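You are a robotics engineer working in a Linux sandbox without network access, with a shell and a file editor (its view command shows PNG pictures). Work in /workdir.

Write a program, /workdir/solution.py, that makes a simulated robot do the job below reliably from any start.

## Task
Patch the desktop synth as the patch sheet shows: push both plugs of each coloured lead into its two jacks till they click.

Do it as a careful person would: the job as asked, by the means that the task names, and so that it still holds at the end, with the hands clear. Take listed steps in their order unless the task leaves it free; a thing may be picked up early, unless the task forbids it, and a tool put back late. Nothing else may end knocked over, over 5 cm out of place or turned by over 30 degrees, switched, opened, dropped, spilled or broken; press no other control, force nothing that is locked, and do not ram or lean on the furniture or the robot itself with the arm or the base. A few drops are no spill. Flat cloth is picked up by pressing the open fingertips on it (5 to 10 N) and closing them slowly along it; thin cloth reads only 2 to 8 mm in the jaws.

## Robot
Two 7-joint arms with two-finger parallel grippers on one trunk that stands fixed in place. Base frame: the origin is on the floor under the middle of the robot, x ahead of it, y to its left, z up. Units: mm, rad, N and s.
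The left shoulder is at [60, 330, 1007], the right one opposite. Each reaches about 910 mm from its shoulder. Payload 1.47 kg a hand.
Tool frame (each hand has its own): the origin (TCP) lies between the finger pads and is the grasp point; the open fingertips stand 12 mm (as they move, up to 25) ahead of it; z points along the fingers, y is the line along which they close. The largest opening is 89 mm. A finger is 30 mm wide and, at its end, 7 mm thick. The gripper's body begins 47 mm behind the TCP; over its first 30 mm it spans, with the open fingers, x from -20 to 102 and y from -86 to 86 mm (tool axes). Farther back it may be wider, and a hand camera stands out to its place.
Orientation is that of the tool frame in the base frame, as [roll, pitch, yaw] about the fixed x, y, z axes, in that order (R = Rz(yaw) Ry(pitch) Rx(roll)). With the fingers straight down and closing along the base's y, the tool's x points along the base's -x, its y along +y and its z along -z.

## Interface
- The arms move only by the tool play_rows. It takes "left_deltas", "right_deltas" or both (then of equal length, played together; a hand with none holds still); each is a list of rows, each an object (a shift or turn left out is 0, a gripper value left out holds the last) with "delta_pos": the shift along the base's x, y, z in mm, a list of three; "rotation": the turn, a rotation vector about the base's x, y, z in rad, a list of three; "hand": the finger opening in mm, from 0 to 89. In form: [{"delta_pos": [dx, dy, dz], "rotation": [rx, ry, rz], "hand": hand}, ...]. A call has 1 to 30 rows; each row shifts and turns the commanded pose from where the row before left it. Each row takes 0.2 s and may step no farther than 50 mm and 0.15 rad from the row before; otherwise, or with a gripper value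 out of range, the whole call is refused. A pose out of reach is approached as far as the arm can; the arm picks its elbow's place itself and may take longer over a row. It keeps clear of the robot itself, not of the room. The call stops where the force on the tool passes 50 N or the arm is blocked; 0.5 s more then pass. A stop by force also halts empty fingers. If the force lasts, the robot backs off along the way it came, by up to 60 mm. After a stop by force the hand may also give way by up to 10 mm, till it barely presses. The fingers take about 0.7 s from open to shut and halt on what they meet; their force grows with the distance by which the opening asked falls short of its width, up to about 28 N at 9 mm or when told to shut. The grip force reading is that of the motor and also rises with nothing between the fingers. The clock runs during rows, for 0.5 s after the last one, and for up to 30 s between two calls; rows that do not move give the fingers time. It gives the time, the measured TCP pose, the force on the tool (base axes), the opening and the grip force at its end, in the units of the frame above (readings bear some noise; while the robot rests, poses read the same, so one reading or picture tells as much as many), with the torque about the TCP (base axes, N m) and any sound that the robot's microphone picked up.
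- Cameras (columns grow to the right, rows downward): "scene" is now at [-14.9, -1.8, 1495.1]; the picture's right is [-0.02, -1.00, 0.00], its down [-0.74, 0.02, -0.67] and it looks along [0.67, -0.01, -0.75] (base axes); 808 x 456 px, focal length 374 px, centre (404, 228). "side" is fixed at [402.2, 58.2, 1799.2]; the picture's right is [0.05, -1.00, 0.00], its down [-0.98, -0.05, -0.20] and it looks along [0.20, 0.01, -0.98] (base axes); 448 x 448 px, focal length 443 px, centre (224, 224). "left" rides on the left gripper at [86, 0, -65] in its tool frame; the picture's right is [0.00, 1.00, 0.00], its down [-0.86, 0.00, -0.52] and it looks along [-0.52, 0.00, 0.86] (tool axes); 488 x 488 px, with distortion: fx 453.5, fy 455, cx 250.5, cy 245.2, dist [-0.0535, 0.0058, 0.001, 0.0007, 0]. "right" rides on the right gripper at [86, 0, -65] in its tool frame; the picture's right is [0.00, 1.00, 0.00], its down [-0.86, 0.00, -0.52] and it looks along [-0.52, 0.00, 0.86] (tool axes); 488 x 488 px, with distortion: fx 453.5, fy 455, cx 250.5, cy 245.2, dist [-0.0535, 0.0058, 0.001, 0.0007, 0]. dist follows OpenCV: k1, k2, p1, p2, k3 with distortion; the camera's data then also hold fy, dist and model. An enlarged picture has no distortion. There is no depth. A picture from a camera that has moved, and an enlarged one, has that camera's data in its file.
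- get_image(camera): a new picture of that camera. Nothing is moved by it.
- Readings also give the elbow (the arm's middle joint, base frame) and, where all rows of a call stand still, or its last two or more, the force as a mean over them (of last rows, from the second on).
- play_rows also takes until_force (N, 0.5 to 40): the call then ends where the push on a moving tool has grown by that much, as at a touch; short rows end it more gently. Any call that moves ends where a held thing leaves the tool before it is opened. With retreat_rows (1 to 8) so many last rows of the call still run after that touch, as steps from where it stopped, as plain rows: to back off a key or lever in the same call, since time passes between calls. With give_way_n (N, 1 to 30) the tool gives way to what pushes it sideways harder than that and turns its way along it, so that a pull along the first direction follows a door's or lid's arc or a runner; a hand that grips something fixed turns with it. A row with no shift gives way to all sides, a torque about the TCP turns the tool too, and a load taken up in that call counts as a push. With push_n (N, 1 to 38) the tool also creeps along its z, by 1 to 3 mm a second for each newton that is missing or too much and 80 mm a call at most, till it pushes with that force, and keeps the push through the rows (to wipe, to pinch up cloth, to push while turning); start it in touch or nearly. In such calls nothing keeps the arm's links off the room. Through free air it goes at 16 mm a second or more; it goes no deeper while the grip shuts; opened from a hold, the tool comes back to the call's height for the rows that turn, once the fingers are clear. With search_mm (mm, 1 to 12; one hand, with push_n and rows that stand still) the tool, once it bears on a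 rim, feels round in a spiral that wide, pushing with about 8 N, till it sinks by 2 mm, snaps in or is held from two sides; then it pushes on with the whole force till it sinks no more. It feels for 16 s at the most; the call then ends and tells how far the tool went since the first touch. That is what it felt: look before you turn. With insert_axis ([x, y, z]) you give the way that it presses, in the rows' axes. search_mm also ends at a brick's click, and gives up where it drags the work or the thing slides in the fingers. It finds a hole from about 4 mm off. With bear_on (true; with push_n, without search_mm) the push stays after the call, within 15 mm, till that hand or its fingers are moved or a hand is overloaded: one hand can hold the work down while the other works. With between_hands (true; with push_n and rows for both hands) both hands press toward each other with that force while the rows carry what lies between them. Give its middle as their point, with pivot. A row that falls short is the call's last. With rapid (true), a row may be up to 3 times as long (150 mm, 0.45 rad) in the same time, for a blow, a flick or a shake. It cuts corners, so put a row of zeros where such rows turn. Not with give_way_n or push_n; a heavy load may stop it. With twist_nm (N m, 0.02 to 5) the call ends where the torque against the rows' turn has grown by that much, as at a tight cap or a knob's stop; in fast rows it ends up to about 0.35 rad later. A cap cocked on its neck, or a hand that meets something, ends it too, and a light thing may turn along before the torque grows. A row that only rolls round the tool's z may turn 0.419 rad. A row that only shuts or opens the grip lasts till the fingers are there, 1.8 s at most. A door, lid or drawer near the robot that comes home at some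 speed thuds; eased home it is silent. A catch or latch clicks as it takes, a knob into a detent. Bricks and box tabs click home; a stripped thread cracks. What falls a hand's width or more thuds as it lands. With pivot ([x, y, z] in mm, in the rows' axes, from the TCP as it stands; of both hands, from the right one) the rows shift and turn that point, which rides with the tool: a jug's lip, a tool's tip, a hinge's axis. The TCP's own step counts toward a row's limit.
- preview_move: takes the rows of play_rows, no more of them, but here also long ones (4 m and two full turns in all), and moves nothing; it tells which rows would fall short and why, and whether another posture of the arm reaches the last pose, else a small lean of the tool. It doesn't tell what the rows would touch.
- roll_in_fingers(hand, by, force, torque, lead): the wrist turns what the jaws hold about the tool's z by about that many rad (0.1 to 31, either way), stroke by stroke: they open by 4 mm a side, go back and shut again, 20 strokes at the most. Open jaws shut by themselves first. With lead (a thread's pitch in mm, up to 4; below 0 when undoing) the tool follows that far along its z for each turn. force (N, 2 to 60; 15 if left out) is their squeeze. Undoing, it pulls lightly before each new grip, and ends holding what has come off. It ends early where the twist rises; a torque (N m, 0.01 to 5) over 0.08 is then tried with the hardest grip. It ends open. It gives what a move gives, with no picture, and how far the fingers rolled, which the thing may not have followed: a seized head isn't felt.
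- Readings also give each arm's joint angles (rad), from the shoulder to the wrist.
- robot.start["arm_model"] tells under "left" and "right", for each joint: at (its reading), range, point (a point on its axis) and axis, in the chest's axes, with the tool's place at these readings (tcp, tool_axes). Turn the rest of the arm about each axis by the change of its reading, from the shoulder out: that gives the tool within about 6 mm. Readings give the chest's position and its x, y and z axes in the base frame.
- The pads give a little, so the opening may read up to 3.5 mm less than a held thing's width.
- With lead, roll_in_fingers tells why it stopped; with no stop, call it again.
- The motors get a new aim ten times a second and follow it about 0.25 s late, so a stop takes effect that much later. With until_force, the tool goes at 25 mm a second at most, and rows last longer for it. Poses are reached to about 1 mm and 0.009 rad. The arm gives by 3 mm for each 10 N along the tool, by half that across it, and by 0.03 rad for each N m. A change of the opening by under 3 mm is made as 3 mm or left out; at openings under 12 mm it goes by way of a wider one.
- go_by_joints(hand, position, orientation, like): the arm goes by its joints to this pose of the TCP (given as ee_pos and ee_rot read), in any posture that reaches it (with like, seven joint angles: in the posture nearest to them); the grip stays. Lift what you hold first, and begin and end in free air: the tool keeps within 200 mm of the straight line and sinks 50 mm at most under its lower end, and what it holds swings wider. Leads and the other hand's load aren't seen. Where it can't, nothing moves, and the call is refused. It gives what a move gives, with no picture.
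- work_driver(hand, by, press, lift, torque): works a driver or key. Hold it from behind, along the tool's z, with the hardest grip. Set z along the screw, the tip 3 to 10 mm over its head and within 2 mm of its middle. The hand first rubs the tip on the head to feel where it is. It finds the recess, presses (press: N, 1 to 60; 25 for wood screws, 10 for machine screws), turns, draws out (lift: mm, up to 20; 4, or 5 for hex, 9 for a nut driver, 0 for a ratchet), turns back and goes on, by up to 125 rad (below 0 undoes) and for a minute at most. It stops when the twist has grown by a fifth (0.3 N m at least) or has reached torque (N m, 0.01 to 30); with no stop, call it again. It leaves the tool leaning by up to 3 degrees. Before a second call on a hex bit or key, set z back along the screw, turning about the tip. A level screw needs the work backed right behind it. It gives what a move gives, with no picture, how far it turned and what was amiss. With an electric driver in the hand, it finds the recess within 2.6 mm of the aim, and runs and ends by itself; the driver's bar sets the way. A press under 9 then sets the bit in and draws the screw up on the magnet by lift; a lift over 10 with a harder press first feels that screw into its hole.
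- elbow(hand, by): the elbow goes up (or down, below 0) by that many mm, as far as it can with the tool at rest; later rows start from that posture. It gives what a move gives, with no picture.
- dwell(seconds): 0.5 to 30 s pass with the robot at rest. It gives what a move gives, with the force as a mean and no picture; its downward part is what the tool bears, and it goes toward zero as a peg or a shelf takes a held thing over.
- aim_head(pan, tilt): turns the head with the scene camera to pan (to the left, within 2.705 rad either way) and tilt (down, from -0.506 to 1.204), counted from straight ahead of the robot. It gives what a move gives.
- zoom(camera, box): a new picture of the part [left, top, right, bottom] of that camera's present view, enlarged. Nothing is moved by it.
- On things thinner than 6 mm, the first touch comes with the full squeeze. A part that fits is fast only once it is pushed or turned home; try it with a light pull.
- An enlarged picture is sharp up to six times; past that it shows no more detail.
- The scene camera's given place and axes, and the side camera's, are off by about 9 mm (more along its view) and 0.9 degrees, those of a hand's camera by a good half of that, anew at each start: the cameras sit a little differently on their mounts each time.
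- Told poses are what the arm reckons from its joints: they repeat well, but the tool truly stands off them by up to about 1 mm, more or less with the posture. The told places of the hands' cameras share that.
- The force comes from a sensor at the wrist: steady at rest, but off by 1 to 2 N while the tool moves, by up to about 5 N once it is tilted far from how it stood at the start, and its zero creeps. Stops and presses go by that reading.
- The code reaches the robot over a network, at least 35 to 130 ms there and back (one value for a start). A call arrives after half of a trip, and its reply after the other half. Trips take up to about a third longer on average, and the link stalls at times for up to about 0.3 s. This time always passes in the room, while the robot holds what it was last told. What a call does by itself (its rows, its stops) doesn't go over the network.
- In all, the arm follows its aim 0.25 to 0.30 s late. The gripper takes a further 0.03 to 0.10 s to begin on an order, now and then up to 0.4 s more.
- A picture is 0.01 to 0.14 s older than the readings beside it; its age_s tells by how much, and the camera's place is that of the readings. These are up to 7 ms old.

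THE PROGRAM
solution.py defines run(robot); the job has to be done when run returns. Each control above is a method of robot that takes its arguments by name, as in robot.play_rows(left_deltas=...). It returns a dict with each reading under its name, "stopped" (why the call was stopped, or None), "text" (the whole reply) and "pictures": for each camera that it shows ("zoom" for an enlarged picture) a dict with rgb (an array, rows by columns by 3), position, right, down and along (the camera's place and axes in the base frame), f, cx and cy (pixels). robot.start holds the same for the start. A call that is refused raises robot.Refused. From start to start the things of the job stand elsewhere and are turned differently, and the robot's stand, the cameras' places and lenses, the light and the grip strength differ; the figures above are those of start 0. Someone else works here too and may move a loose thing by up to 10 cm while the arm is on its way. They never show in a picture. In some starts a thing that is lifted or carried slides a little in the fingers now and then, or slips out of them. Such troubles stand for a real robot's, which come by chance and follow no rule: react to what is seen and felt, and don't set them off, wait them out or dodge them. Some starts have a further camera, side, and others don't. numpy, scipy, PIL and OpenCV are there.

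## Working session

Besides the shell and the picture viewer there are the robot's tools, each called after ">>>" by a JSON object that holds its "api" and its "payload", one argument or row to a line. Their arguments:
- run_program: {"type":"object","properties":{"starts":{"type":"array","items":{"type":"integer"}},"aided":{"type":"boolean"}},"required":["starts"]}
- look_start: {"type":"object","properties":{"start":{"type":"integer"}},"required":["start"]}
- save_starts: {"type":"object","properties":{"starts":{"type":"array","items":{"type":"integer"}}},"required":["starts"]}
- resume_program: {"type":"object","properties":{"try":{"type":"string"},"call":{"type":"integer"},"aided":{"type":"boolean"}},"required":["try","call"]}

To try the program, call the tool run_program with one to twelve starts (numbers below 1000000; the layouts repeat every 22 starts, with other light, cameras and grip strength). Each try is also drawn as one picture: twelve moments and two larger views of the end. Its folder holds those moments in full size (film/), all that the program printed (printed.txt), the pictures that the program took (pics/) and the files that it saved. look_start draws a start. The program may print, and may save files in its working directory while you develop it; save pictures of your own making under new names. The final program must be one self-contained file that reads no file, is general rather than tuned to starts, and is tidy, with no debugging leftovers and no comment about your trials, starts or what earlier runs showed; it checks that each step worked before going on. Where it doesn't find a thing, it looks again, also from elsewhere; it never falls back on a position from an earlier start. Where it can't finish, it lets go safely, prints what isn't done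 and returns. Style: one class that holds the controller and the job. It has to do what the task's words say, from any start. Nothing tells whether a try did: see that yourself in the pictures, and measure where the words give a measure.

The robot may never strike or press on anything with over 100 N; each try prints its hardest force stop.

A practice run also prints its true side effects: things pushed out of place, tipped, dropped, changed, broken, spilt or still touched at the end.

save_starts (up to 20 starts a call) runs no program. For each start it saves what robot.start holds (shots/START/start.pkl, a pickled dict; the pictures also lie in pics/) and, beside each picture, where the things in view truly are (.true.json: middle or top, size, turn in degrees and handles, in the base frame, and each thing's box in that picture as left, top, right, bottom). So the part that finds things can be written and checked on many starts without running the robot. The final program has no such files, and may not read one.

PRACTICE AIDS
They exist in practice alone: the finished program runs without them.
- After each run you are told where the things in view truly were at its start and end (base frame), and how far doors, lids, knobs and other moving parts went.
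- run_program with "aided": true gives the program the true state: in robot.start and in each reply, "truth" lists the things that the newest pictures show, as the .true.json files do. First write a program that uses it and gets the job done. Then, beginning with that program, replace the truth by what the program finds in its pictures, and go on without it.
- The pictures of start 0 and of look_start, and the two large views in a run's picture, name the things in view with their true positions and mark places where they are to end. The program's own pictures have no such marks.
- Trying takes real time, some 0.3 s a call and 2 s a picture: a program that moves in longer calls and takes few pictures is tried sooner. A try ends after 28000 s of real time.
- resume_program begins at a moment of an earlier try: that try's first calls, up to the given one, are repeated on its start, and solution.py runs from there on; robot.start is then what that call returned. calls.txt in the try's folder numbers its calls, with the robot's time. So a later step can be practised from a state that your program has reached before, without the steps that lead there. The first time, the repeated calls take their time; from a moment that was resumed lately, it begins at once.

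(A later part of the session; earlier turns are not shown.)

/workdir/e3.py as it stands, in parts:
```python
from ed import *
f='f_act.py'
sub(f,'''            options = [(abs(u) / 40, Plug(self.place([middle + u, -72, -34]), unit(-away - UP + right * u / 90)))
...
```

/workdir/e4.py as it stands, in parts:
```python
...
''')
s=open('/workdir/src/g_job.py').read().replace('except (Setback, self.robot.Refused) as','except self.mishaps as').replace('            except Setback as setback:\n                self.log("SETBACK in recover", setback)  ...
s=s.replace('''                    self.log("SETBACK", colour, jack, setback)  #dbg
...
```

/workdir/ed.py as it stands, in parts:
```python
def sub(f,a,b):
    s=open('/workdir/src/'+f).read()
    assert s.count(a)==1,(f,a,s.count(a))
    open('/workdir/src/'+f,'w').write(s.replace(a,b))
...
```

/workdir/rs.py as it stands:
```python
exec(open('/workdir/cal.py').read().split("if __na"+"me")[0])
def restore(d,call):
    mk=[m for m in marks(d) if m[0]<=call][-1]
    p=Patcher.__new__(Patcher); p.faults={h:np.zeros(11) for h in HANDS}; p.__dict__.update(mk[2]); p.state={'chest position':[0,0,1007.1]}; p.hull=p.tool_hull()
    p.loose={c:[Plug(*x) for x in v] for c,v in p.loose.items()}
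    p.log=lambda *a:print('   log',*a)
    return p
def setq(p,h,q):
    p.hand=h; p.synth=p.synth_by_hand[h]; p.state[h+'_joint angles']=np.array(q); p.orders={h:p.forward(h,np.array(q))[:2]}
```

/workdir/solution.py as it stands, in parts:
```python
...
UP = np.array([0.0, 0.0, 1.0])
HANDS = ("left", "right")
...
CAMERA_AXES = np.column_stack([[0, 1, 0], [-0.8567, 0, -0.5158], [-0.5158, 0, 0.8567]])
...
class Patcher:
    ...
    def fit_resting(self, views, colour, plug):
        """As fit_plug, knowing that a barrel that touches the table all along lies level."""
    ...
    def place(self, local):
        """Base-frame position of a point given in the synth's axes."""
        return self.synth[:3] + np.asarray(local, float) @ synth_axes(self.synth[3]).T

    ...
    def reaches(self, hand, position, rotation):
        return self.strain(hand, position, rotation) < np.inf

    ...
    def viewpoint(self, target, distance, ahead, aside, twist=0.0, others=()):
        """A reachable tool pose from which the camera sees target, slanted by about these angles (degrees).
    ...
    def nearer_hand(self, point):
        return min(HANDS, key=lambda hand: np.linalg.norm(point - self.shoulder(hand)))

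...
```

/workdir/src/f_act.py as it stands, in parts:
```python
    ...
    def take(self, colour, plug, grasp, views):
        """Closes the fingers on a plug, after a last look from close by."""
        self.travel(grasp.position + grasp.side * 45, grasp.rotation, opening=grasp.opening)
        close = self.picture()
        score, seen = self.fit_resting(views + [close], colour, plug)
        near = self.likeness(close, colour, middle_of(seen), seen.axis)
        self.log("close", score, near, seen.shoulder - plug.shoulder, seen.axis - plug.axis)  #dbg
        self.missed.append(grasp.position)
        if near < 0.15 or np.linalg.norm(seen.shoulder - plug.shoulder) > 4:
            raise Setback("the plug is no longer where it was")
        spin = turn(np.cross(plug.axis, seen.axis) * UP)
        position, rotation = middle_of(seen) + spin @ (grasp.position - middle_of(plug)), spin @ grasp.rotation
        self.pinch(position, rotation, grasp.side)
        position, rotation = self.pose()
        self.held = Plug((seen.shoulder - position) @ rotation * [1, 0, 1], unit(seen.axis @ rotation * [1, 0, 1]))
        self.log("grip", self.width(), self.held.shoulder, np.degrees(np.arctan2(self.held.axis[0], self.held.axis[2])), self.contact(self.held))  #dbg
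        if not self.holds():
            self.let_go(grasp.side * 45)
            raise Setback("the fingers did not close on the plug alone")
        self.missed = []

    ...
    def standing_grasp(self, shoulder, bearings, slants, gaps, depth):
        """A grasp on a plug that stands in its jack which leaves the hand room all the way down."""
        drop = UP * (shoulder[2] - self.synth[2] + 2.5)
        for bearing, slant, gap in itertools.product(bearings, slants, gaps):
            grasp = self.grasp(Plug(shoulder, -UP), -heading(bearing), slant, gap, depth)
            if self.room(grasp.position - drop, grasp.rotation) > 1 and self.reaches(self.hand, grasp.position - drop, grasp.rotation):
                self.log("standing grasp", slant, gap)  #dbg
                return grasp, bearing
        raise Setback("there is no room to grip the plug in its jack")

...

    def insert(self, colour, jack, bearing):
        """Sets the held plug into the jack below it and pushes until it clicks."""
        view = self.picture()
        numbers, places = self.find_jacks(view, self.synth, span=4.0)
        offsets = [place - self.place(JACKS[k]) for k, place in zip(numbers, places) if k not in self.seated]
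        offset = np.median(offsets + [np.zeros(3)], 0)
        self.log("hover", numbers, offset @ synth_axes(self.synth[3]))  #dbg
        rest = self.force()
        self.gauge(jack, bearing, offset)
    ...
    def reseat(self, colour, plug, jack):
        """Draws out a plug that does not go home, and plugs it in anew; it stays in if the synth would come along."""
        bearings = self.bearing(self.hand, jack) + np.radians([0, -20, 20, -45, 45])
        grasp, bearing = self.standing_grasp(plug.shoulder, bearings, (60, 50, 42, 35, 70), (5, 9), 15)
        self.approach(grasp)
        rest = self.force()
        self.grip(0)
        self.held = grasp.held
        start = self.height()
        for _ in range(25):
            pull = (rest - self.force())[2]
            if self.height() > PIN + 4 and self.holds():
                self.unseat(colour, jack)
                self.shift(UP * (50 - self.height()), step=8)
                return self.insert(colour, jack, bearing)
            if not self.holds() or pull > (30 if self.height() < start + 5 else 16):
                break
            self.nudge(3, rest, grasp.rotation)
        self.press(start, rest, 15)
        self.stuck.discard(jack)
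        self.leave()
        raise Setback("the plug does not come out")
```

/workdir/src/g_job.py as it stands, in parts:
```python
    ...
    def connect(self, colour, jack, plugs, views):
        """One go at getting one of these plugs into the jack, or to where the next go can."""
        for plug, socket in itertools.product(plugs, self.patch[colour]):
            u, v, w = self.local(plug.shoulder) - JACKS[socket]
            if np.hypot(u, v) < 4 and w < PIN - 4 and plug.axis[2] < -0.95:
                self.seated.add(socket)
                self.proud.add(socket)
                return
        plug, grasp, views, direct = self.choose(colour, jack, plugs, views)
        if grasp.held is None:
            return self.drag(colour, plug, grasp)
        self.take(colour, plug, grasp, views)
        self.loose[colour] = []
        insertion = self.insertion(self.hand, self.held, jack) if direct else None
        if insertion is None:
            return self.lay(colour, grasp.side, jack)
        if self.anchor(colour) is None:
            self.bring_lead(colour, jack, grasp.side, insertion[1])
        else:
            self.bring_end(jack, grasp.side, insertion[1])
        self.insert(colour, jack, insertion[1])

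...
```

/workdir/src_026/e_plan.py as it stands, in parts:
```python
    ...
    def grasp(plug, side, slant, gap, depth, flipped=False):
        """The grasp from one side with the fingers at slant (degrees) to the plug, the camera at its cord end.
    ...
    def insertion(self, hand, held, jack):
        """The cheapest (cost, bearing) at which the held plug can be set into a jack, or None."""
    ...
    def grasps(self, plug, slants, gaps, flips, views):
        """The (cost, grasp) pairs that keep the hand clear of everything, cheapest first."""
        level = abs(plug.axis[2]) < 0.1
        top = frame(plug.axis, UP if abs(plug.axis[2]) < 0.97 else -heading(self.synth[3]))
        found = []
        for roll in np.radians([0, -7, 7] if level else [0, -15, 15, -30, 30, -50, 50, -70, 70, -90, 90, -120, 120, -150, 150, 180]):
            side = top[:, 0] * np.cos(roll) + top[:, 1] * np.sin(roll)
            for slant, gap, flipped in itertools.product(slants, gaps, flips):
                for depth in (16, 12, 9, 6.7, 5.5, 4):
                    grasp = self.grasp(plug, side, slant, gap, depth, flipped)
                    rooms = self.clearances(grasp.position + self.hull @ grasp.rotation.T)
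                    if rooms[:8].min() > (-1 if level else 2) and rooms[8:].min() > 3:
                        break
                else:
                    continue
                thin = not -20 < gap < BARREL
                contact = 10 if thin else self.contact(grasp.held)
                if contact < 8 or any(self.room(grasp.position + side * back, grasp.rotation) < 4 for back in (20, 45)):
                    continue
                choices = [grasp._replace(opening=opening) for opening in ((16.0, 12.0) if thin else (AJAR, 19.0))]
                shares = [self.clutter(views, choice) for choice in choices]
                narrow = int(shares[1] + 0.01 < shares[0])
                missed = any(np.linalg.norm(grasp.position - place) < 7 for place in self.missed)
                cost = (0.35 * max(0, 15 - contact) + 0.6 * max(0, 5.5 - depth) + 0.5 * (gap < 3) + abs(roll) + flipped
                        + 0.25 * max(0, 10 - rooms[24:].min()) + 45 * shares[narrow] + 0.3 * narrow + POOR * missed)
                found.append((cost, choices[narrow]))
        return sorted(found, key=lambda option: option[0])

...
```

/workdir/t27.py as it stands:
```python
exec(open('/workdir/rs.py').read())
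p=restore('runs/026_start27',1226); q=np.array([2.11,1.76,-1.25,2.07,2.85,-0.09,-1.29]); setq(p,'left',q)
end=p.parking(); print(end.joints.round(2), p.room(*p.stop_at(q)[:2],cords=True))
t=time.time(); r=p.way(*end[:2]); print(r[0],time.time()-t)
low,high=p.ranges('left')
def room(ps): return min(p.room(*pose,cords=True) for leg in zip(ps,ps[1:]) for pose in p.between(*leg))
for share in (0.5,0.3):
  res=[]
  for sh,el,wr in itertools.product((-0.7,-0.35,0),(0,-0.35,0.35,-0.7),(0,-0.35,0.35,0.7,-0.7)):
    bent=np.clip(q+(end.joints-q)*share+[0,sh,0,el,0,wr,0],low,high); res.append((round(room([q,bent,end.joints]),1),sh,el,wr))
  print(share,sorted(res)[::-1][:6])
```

```bash
cd /workdir && cat src/b_see.py | grep -v '#dbg$'
```

```text
    # ---- pictures ----

    @staticmethod
    def develop(picture):
        """A picture's camera data with its grey, hue, saturation and value, free of colour cast."""
        rgb = cv2.GaussianBlur(np.asarray(picture["rgb"], np.float32), (0, 0), 0.7) + 1
        top = rgb.max(2)
        neutral = rgb[(rgb.min(2) > 0.72 * top) & (top > 30) & (top < 235)]
        if len(neutral) > 500:
            rgb /= np.median(neutral / neutral.mean(1, keepdims=True), 0)
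        hue, saturation, value = cv2.split(cv2.cvtColor(rgb, cv2.COLOR_RGB2HSV))
        axes = np.column_stack([picture["right"], picture["down"], picture["along"]])
        return {"grey": rgb.mean(2), "hue": (hue + 60) % 360 - 60, "saturation": saturation, "value": value,
                "eye": np.array(picture["position"], float), "axes": axes, "f": picture["f"],
                "fy": picture.get("fy", picture["f"]), "cx": picture["cx"], "cy": picture["cy"],
                "dist": picture.get("dist", np.zeros(5))}

    @staticmethod
    def sag(chain, faults):
        """The turn and shift from where an arm reckons its hand to where it is; chain is the joints' points and axes."""
        points, axes = chain
        spins = faults[6:, None] * axes[1:6]
        return turn(spins.sum(0)), np.cross(points[1:6], spins).sum(0)

    def corrected(self, view, faults):
        """A hand camera's view with the camera where these faults of its mount and its arm put it."""
        eye, axes, chain = view["told"]
        rotation, shift = self.sag(chain, faults)
        return dict(view, eye=rotation @ (eye + axes @ faults[:3]) + shift, axes=rotation @ axes @ turn(faults[3:6]))

    @staticmethod
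    def mask(view, colour):
        if colour not in view:
            low, high, least, most = COLOURS[colour]
            hue, saturation = view["hue"], view["saturation"]
            chroma = saturation * view["value"] * ((hue > low) & (hue < high))
            core = chroma * ((saturation > least) & (saturation < most) & (chroma > 7))
            peak = cv2.dilate(cv2.morphologyEx(core, cv2.MORPH_OPEN, np.ones((2, 2))), np.ones((5, 5)))
            found = (peak > 0) & (chroma > 0.45 * peak)
            view[colour] = cv2.morphologyEx(found.astype(np.float32), cv2.MORPH_CLOSE, np.ones((3, 3)))
        return view[colour]

    # ---- finding the synth ----

    @staticmethod
    def panel_pattern(step):
        """How the synth's top looks from above: light panel, dark strip, knobs, jacks and rim."""
        u, v, _ = np.moveaxis(plane_grid(np.zeros(3), np.eye(3), (-192, 192), (-48, 132), step), -1, 0)
        column = (u % PITCH) - PITCH / 2
        light = (abs(u) < 180) & (v > -35) & ~((abs(u) < 171) & (v > 23) & (v < 64.5))
        light &= (abs(u) > 168) | ((np.hypot(column, v - 108) > 10) & (np.hypot(column, v) > 6))
        return cv2.GaussianBlur(light.astype(np.float32), (0, 0), 0.8)

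    def match_panel(self, view, centre, span, heights, yaws, step):
        """The best fit (score, [x, y, z, yaw]) of the panel's pattern within span of centre."""
        pattern = self.panel_pattern(step)
        shade = cv2.GaussianBlur(np.sqrt(view["grey"]), (0, 0), 0.3 * step * view["f"] / project(view, centre)[1])
        best = (-1.0, None)
        for height in heights:
            sight = centre - view["eye"]
            middle = view["eye"] + sight * (height - view["eye"][2]) / sight[2]
            for yaw in yaws:
                grid = plane_grid(middle, synth_axes(yaw), (-192 - span, 192 + span), (-48 - span, 132 + span), step)
                flat = sample(shade, project(view, grid)[0], float(shade.mean()))
                _, score, _, (column, row) = cv2.minMaxLoc(cv2.matchTemplate(flat, pattern, cv2.TM_CCOEFF_NORMED))
                if score > best[0]:
                    best = (score, np.append(grid[row, column] + synth_axes(yaw) @ [192, 48, 0], yaw))
        return best

    def find_panel(self, view):
        """The synth's pose anywhere in a wide view, at desk height and facing the robot."""
        along = view["axes"][:, 2]
        centre = view["eye"] + along * (800 - view["eye"][2]) / along[2]
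        yaws = np.arctan2(along[1], along[0]) + np.radians(np.arange(-40, 41, 4))
        return self.match_panel(view, centre, 360, (740, 790, 840), yaws, 4.0)

    def refine_panel(self, view, pose, rise):
        yaws = pose[3] + np.radians(np.arange(-3, 3.1, 0.75))
        return self.match_panel(view, pose[:3], 45, pose[2] + rise * np.linspace(-1, 1, 9), yaws, 1.5)

    @staticmethod
    def ring_pattern(row, step):
        radius, shades = ((9, [0, 0.7, 1, 0.3, 1]), (6, [0, 0.7, 0.05, 0.1, 0.05]))[row]
        half = int(radius / step)
        fine = np.arange(-half * 4 - 1.5, half * 4 + 2) * step / 4
        ring = np.float32(shades)[np.digitize(np.hypot(*np.meshgrid(fine, fine)), [3.8, 4.4, 5.6, 7.7])]
        return cv2.GaussianBlur(cv2.resize(ring, (2 * half + 1,) * 2, interpolation=cv2.INTER_AREA), (0, 0), 1.0)

    def find_jacks(self, view, pose, span=16.0, step=0.4):
        """The numbers of the empty jacks in view and their places in the panel's plane."""
        axes = synth_axes(pose[3])
        grid = plane_grid(pose[:3], axes, (-190, 190), (-40, 90), step)
        flat = sample(view["grey"], project(view, grid)[0])
        flat += np.random.default_rng(0).normal(0, 1, flat.shape).astype(np.float32)
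        scores = []
        for row in (0, 1):
            ring = self.ring_pattern(row, step)
            scores.append(np.pad(cv2.matchTemplate(flat, ring, cv2.TM_CCOEFF_NORMED), len(ring) // 2))
        cells = np.rint((JACKS[:, 1::-1] + [40, 190]) / step).astype(int)
        reach = int(span / step)
        votes = [np.clip(cv2.dilate(score, np.ones((9, 9))) - 0.4, 0, 1) for score in scores]
        total = cv2.blur(sum(votes[k // 8][r - reach:r + reach + 1, c - reach:c + reach + 1]
                             for k, (r, c) in enumerate(cells)), (5, 5))
        cells += np.array(np.unravel_index(total.argmax(), total.shape)) - reach
        numbers, places = [], []
        for k, (r, c) in enumerate(cells):
            near = scores[k // 8][r - 9:r + 10, c - 9:c + 10]
            i, j = np.unravel_index(near.argmax(), near.shape)
            if near[i, j] > 0.63 and 0 < i < 18 and 0 < j < 18:
                peak = [0.5 * (a - b) / (a - 2 * m + b - 1e-9) for a, m, b in (near[i, j - 1:j + 2], near[i - 1:i + 2, j])]
                numbers.append(k)
                places.append(grid[r + i - 9, c + j - 9] + axes[:, :2] @ peak * step)
        return numbers, np.reshape(places, (-1, 3))

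    def adjust(self, sightings, pose, faults):
        """The synth's pose and the faults that fit the jacks' pixels in several views best, and the misfit left."""
        def offsets(x):
            jacks = x[:3] + JACKS @ synth_axes(x[3]).T
            return np.concatenate([project(self.corrected(view, x[4:]), jacks[numbers])[0] - pixels
                                   for view, numbers, pixels in sightings]).ravel()

        def misfit(x):
            return np.append(softened(offsets(x) / 0.2), x[4:] / FAULT_SIZES)

        x = least_squares(misfit, np.append(pose, faults), x_scale=np.append([3, 3, 3, 0.01], FAULT_SIZES)).x
        return x[:4], x[4:], np.percentile(abs(offsets(x)), 90)

    # ---- reading the sheet ----

    def read_sheet(self, view, pose):
        """For each colour its front and its back jack, or None if the drawing is not clear."""
        right, away, _ = synth_axes(pose[3]).T
        grid = plane_grid(pose[:3] + 200 * away, np.column_stack([right, unit(UP + 0.2 * away)]), (-300, 300), (40, 380), 0.5)
        pixels = project(view, grid)[0]
        grey = cv2.GaussianBlur(sample(view["grey"], pixels), (0, 0), 1.5)
        hub = cv2.morphologyEx(grey, cv2.MORPH_BLACKHAT, cv2.getStructuringElement(cv2.MORPH_ELLIPSE, (21, 21)))
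        u, v = np.meshgrid(np.arange(-28, 29) / 2, np.arange(-28, 29) / 2)
        radius = np.hypot(u, v)
        zones = [radius < 1.6, (radius > 4) & (radius < 6.5), (radius > 11.5) & (radius < 14)]
        middle, band, beyond = (np.float32(zone) / zone.sum() for zone in zones)
        rings = {}
        for colour in COLOURS:
            value = sample(self.mask(view, colour) * view["value"], pixels)
            cover = cv2.filter2D(np.float32(value > 0), -1, band - beyond)
            dip = 1 - cv2.filter2D(value, -1, middle) / (cv2.filter2D(value, -1, band) + 1)
            score = np.where(cover > 0.65, cover * dip, 0)
            spots = []
            for _ in range(2):
                _, best, _, spot = cv2.minMaxLoc(score)
                cv2.circle(score, spot, 40, 0, -1)
                spots += [spot] * (best > 0.25)
            if len(spots) == 2:
                rings[colour] = sorted(spots, key=lambda spot: spot[1])
        if len(rings) < len(COLOURS):
            return None
        rows = np.array(list(rings.values()), float).transpose(1, 0, 2)
        columns = []
        for row in rows:
            offsets = row[:, 0] - row[:, 0].min()
            steps = offsets / np.median(np.diff(np.sort(offsets)))
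            order = np.argsort(steps)
            gaps = np.diff(steps[order])
            if abs(gaps - np.rint(gaps)).max() > 0.3 or gaps.min() < 0.5:
                return None
            column = np.zeros(len(row), int)
            column[order[1:]] = np.cumsum(np.rint(gaps))
            if column.max() == 6:
                pace = (row[order[-1]] - row[order[0]]) / 6
                spare = sample(hub, np.array([row[order[0]] - pace, row[order[-1]] + pace]))
                column += int(spare[0] > spare[1])
            columns.append(column)
        if np.max(columns) > 7:
            return None
        return {colour: (int(front), 8 + int(back)) for colour, front, back in zip(rings, *columns)}
```

```bash
cd /workdir && cat > e5.py <<'E'
from ed import *
f='f_act.py'
sub(f,'score, seen = self.fit_resting(views + [close], colour, plug)','seen = self.fit_resting(views + [close], colour, plug)[1]')
sub(f,'self.log("close", score, near,','self.log("close", near,')
sub(f,'def insert(self, colour, jack, bearing):','def insert(self, jack, bearing):')
sub(f,'return self.insert(colour, jack, bearing)','return self.insert(jack, bearing)')
sub('g_job.py','self.insert(colour, jack, insertion[1])','self.insert(jack, insertion[1])')
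sub(f,'''            if self.room(grasp.position - drop, grasp.rotation) > 1 and self.reaches(self.hand, grasp.position - drop, grasp.rotation):
''','''            home = grasp.position - drop
            if self.room(home, grasp.rotation) > 1 and self.reaches(self.hand, home, grasp.rotation):
''')
sub('e_plan.py','''        found = []
        for roll in np.radians([0, -7, 7] if level else [0, -15, 15, -30, 30, -50, 50, -70, 70, -90, 90, -120, 120, -150, 150, 180]):
''','''        rolls = [0, -7, 7] if level else [0, -15, 15, -30, 30, -50, 50, -70, 70, -90, 90, -120, 120, -150, 150, 180]
        found = []
        for roll in np.radians(rolls):
''')
E
python3 e5.py; ./build.sh; grep -n "self.insert(" solution.py; python3 t27.py | head -2; python3 - <<'E'
exec(open('/workdir/rs.py').read())
# viewpoints still exist with the trunk criterion, on all recorded layouts
import glob
for d in sorted(glob.glob('/workdir/runs/026_start*')):
    p=restore(d,900); out=[]
    for side in (-1,1):
        t=p.place([side*84,25,0]); p.hand=p.nearer_hand(t); p.synth=p.synth_by_hand[p.hand]; vs=[]
        for a,b in ((42,0),(35,25),(35,-25)):
            r=p.viewpoint(t+UP*15,200,a,b,others=vs)
            if r: vs.append({'axes':r[1]@CAMERA_AXES}); out.append(int(np.degrees(np.arccos(-vs[-1]['axes'][2,2]))))
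            else: out.append(None)
    cal=[]
    for h in HANDS:
        p.hand=h; p.seated=set()
        cal.append(sum(p.viewpoint(p.place([s[0],20,0]),*s[1:]) is not None for s in [(0, 280, 20, 0, 0), (-70, 230, 15, 15, 30), (-60, 210, 43, 0, 0), (60, 210, 43, 0, 0),(70, 230, 15, -15, -30), (0, 240, 30, -20, 0), (0, 240, 30, 20, 0)]))
        cal.append(p.viewpoint(p.place([0,35,0]),400,20,0) is not None)
    print(d[-7:],out,cal)
E
```

```text
1628:                return self.insert(jack, bearing)
1718:        self.insert(jack, insertion[1])
[-0.56 -0.36 -0.    2.03  0.    1.47  0.  ] 73.70949834790703
-24.913714657016385 0.7900145053863525
start27 [32, 43, 32, 30, 49, 40] [7, True, 7, True]
start28 [42, 40, 40, 30, 32, 40] [7, True, 7, True]
start29 [43, 35, 32, 32, 32, 43] [7, True, 7, True]
start30 [42, 49, 40, 30, 32, 40] [7, True, 7, True]
start31 [6, 40, 40, 6, 32, 26] [7, True, 7, True]
start32 [30, 49, 40, 30, 40, 40] [7, True, 7, True]
start33 [43, 32, 40, 30, 32, 40] [7, True, 7, True]
start34 [42, 43, 40, 30, 32, 40] [7, True, 7, True]
start35 [30, 32, 32, 43, 40, 32] [7, True, 7, True]
start37 [30, 49, 40, 30, 40, 40] [7, True, 7, True]
start39 [42, 58, 26, 32, 32, 43] [7, True, 7, True]
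start42 [43, 35, 26, 32, 32, 26] [7, True, 7, True]
```

```bash
cd /workdir && python3 - <<'E'
exec(open('/workdir/rs.py').read())
import glob,re
tot=0; bad=0; worst=[]
for d in sorted(glob.glob('/workdir/runs/026_start*')):
    p=restore(d,900); p.seated=set(); n=[0,0]
    for h in HANDS:
        p.hand=h; p.synth=p.synth_by_hand[h]
        for u in (-150,-50,50,150):
            for v,w in ((-140,-51),(-66,-30)):
                t=p.place([u,v,w])
                if p.nearer_hand(t)!=h and abs(u)>60: continue
                vs=[]
                for a,b in ((24, 14), (6, -14), (30, -16), (10, 18)):
                    r=p.viewpoint(t,235,a,b,others=vs)
                    if r: vs.append({'axes':r[1]@CAMERA_AXES})
                n[len(vs)<4]+=1
                if len(vs)<3: worst.append((d[-2:],h,u,v,len(vs)))
    print(d[-2:],n,end='; ')
print(worst)
E
```

```text
27 [12, 0]; 28 [12, 0]; 29 [12, 0]; 30 [12, 0]; 31 [12, 0]; 32 [12, 0]; 33 [12, 0]; 34 [12, 0]; 35 [12, 0]; 37 [12, 0]; 39 [12, 0]; 42 [12, 0]; []
```

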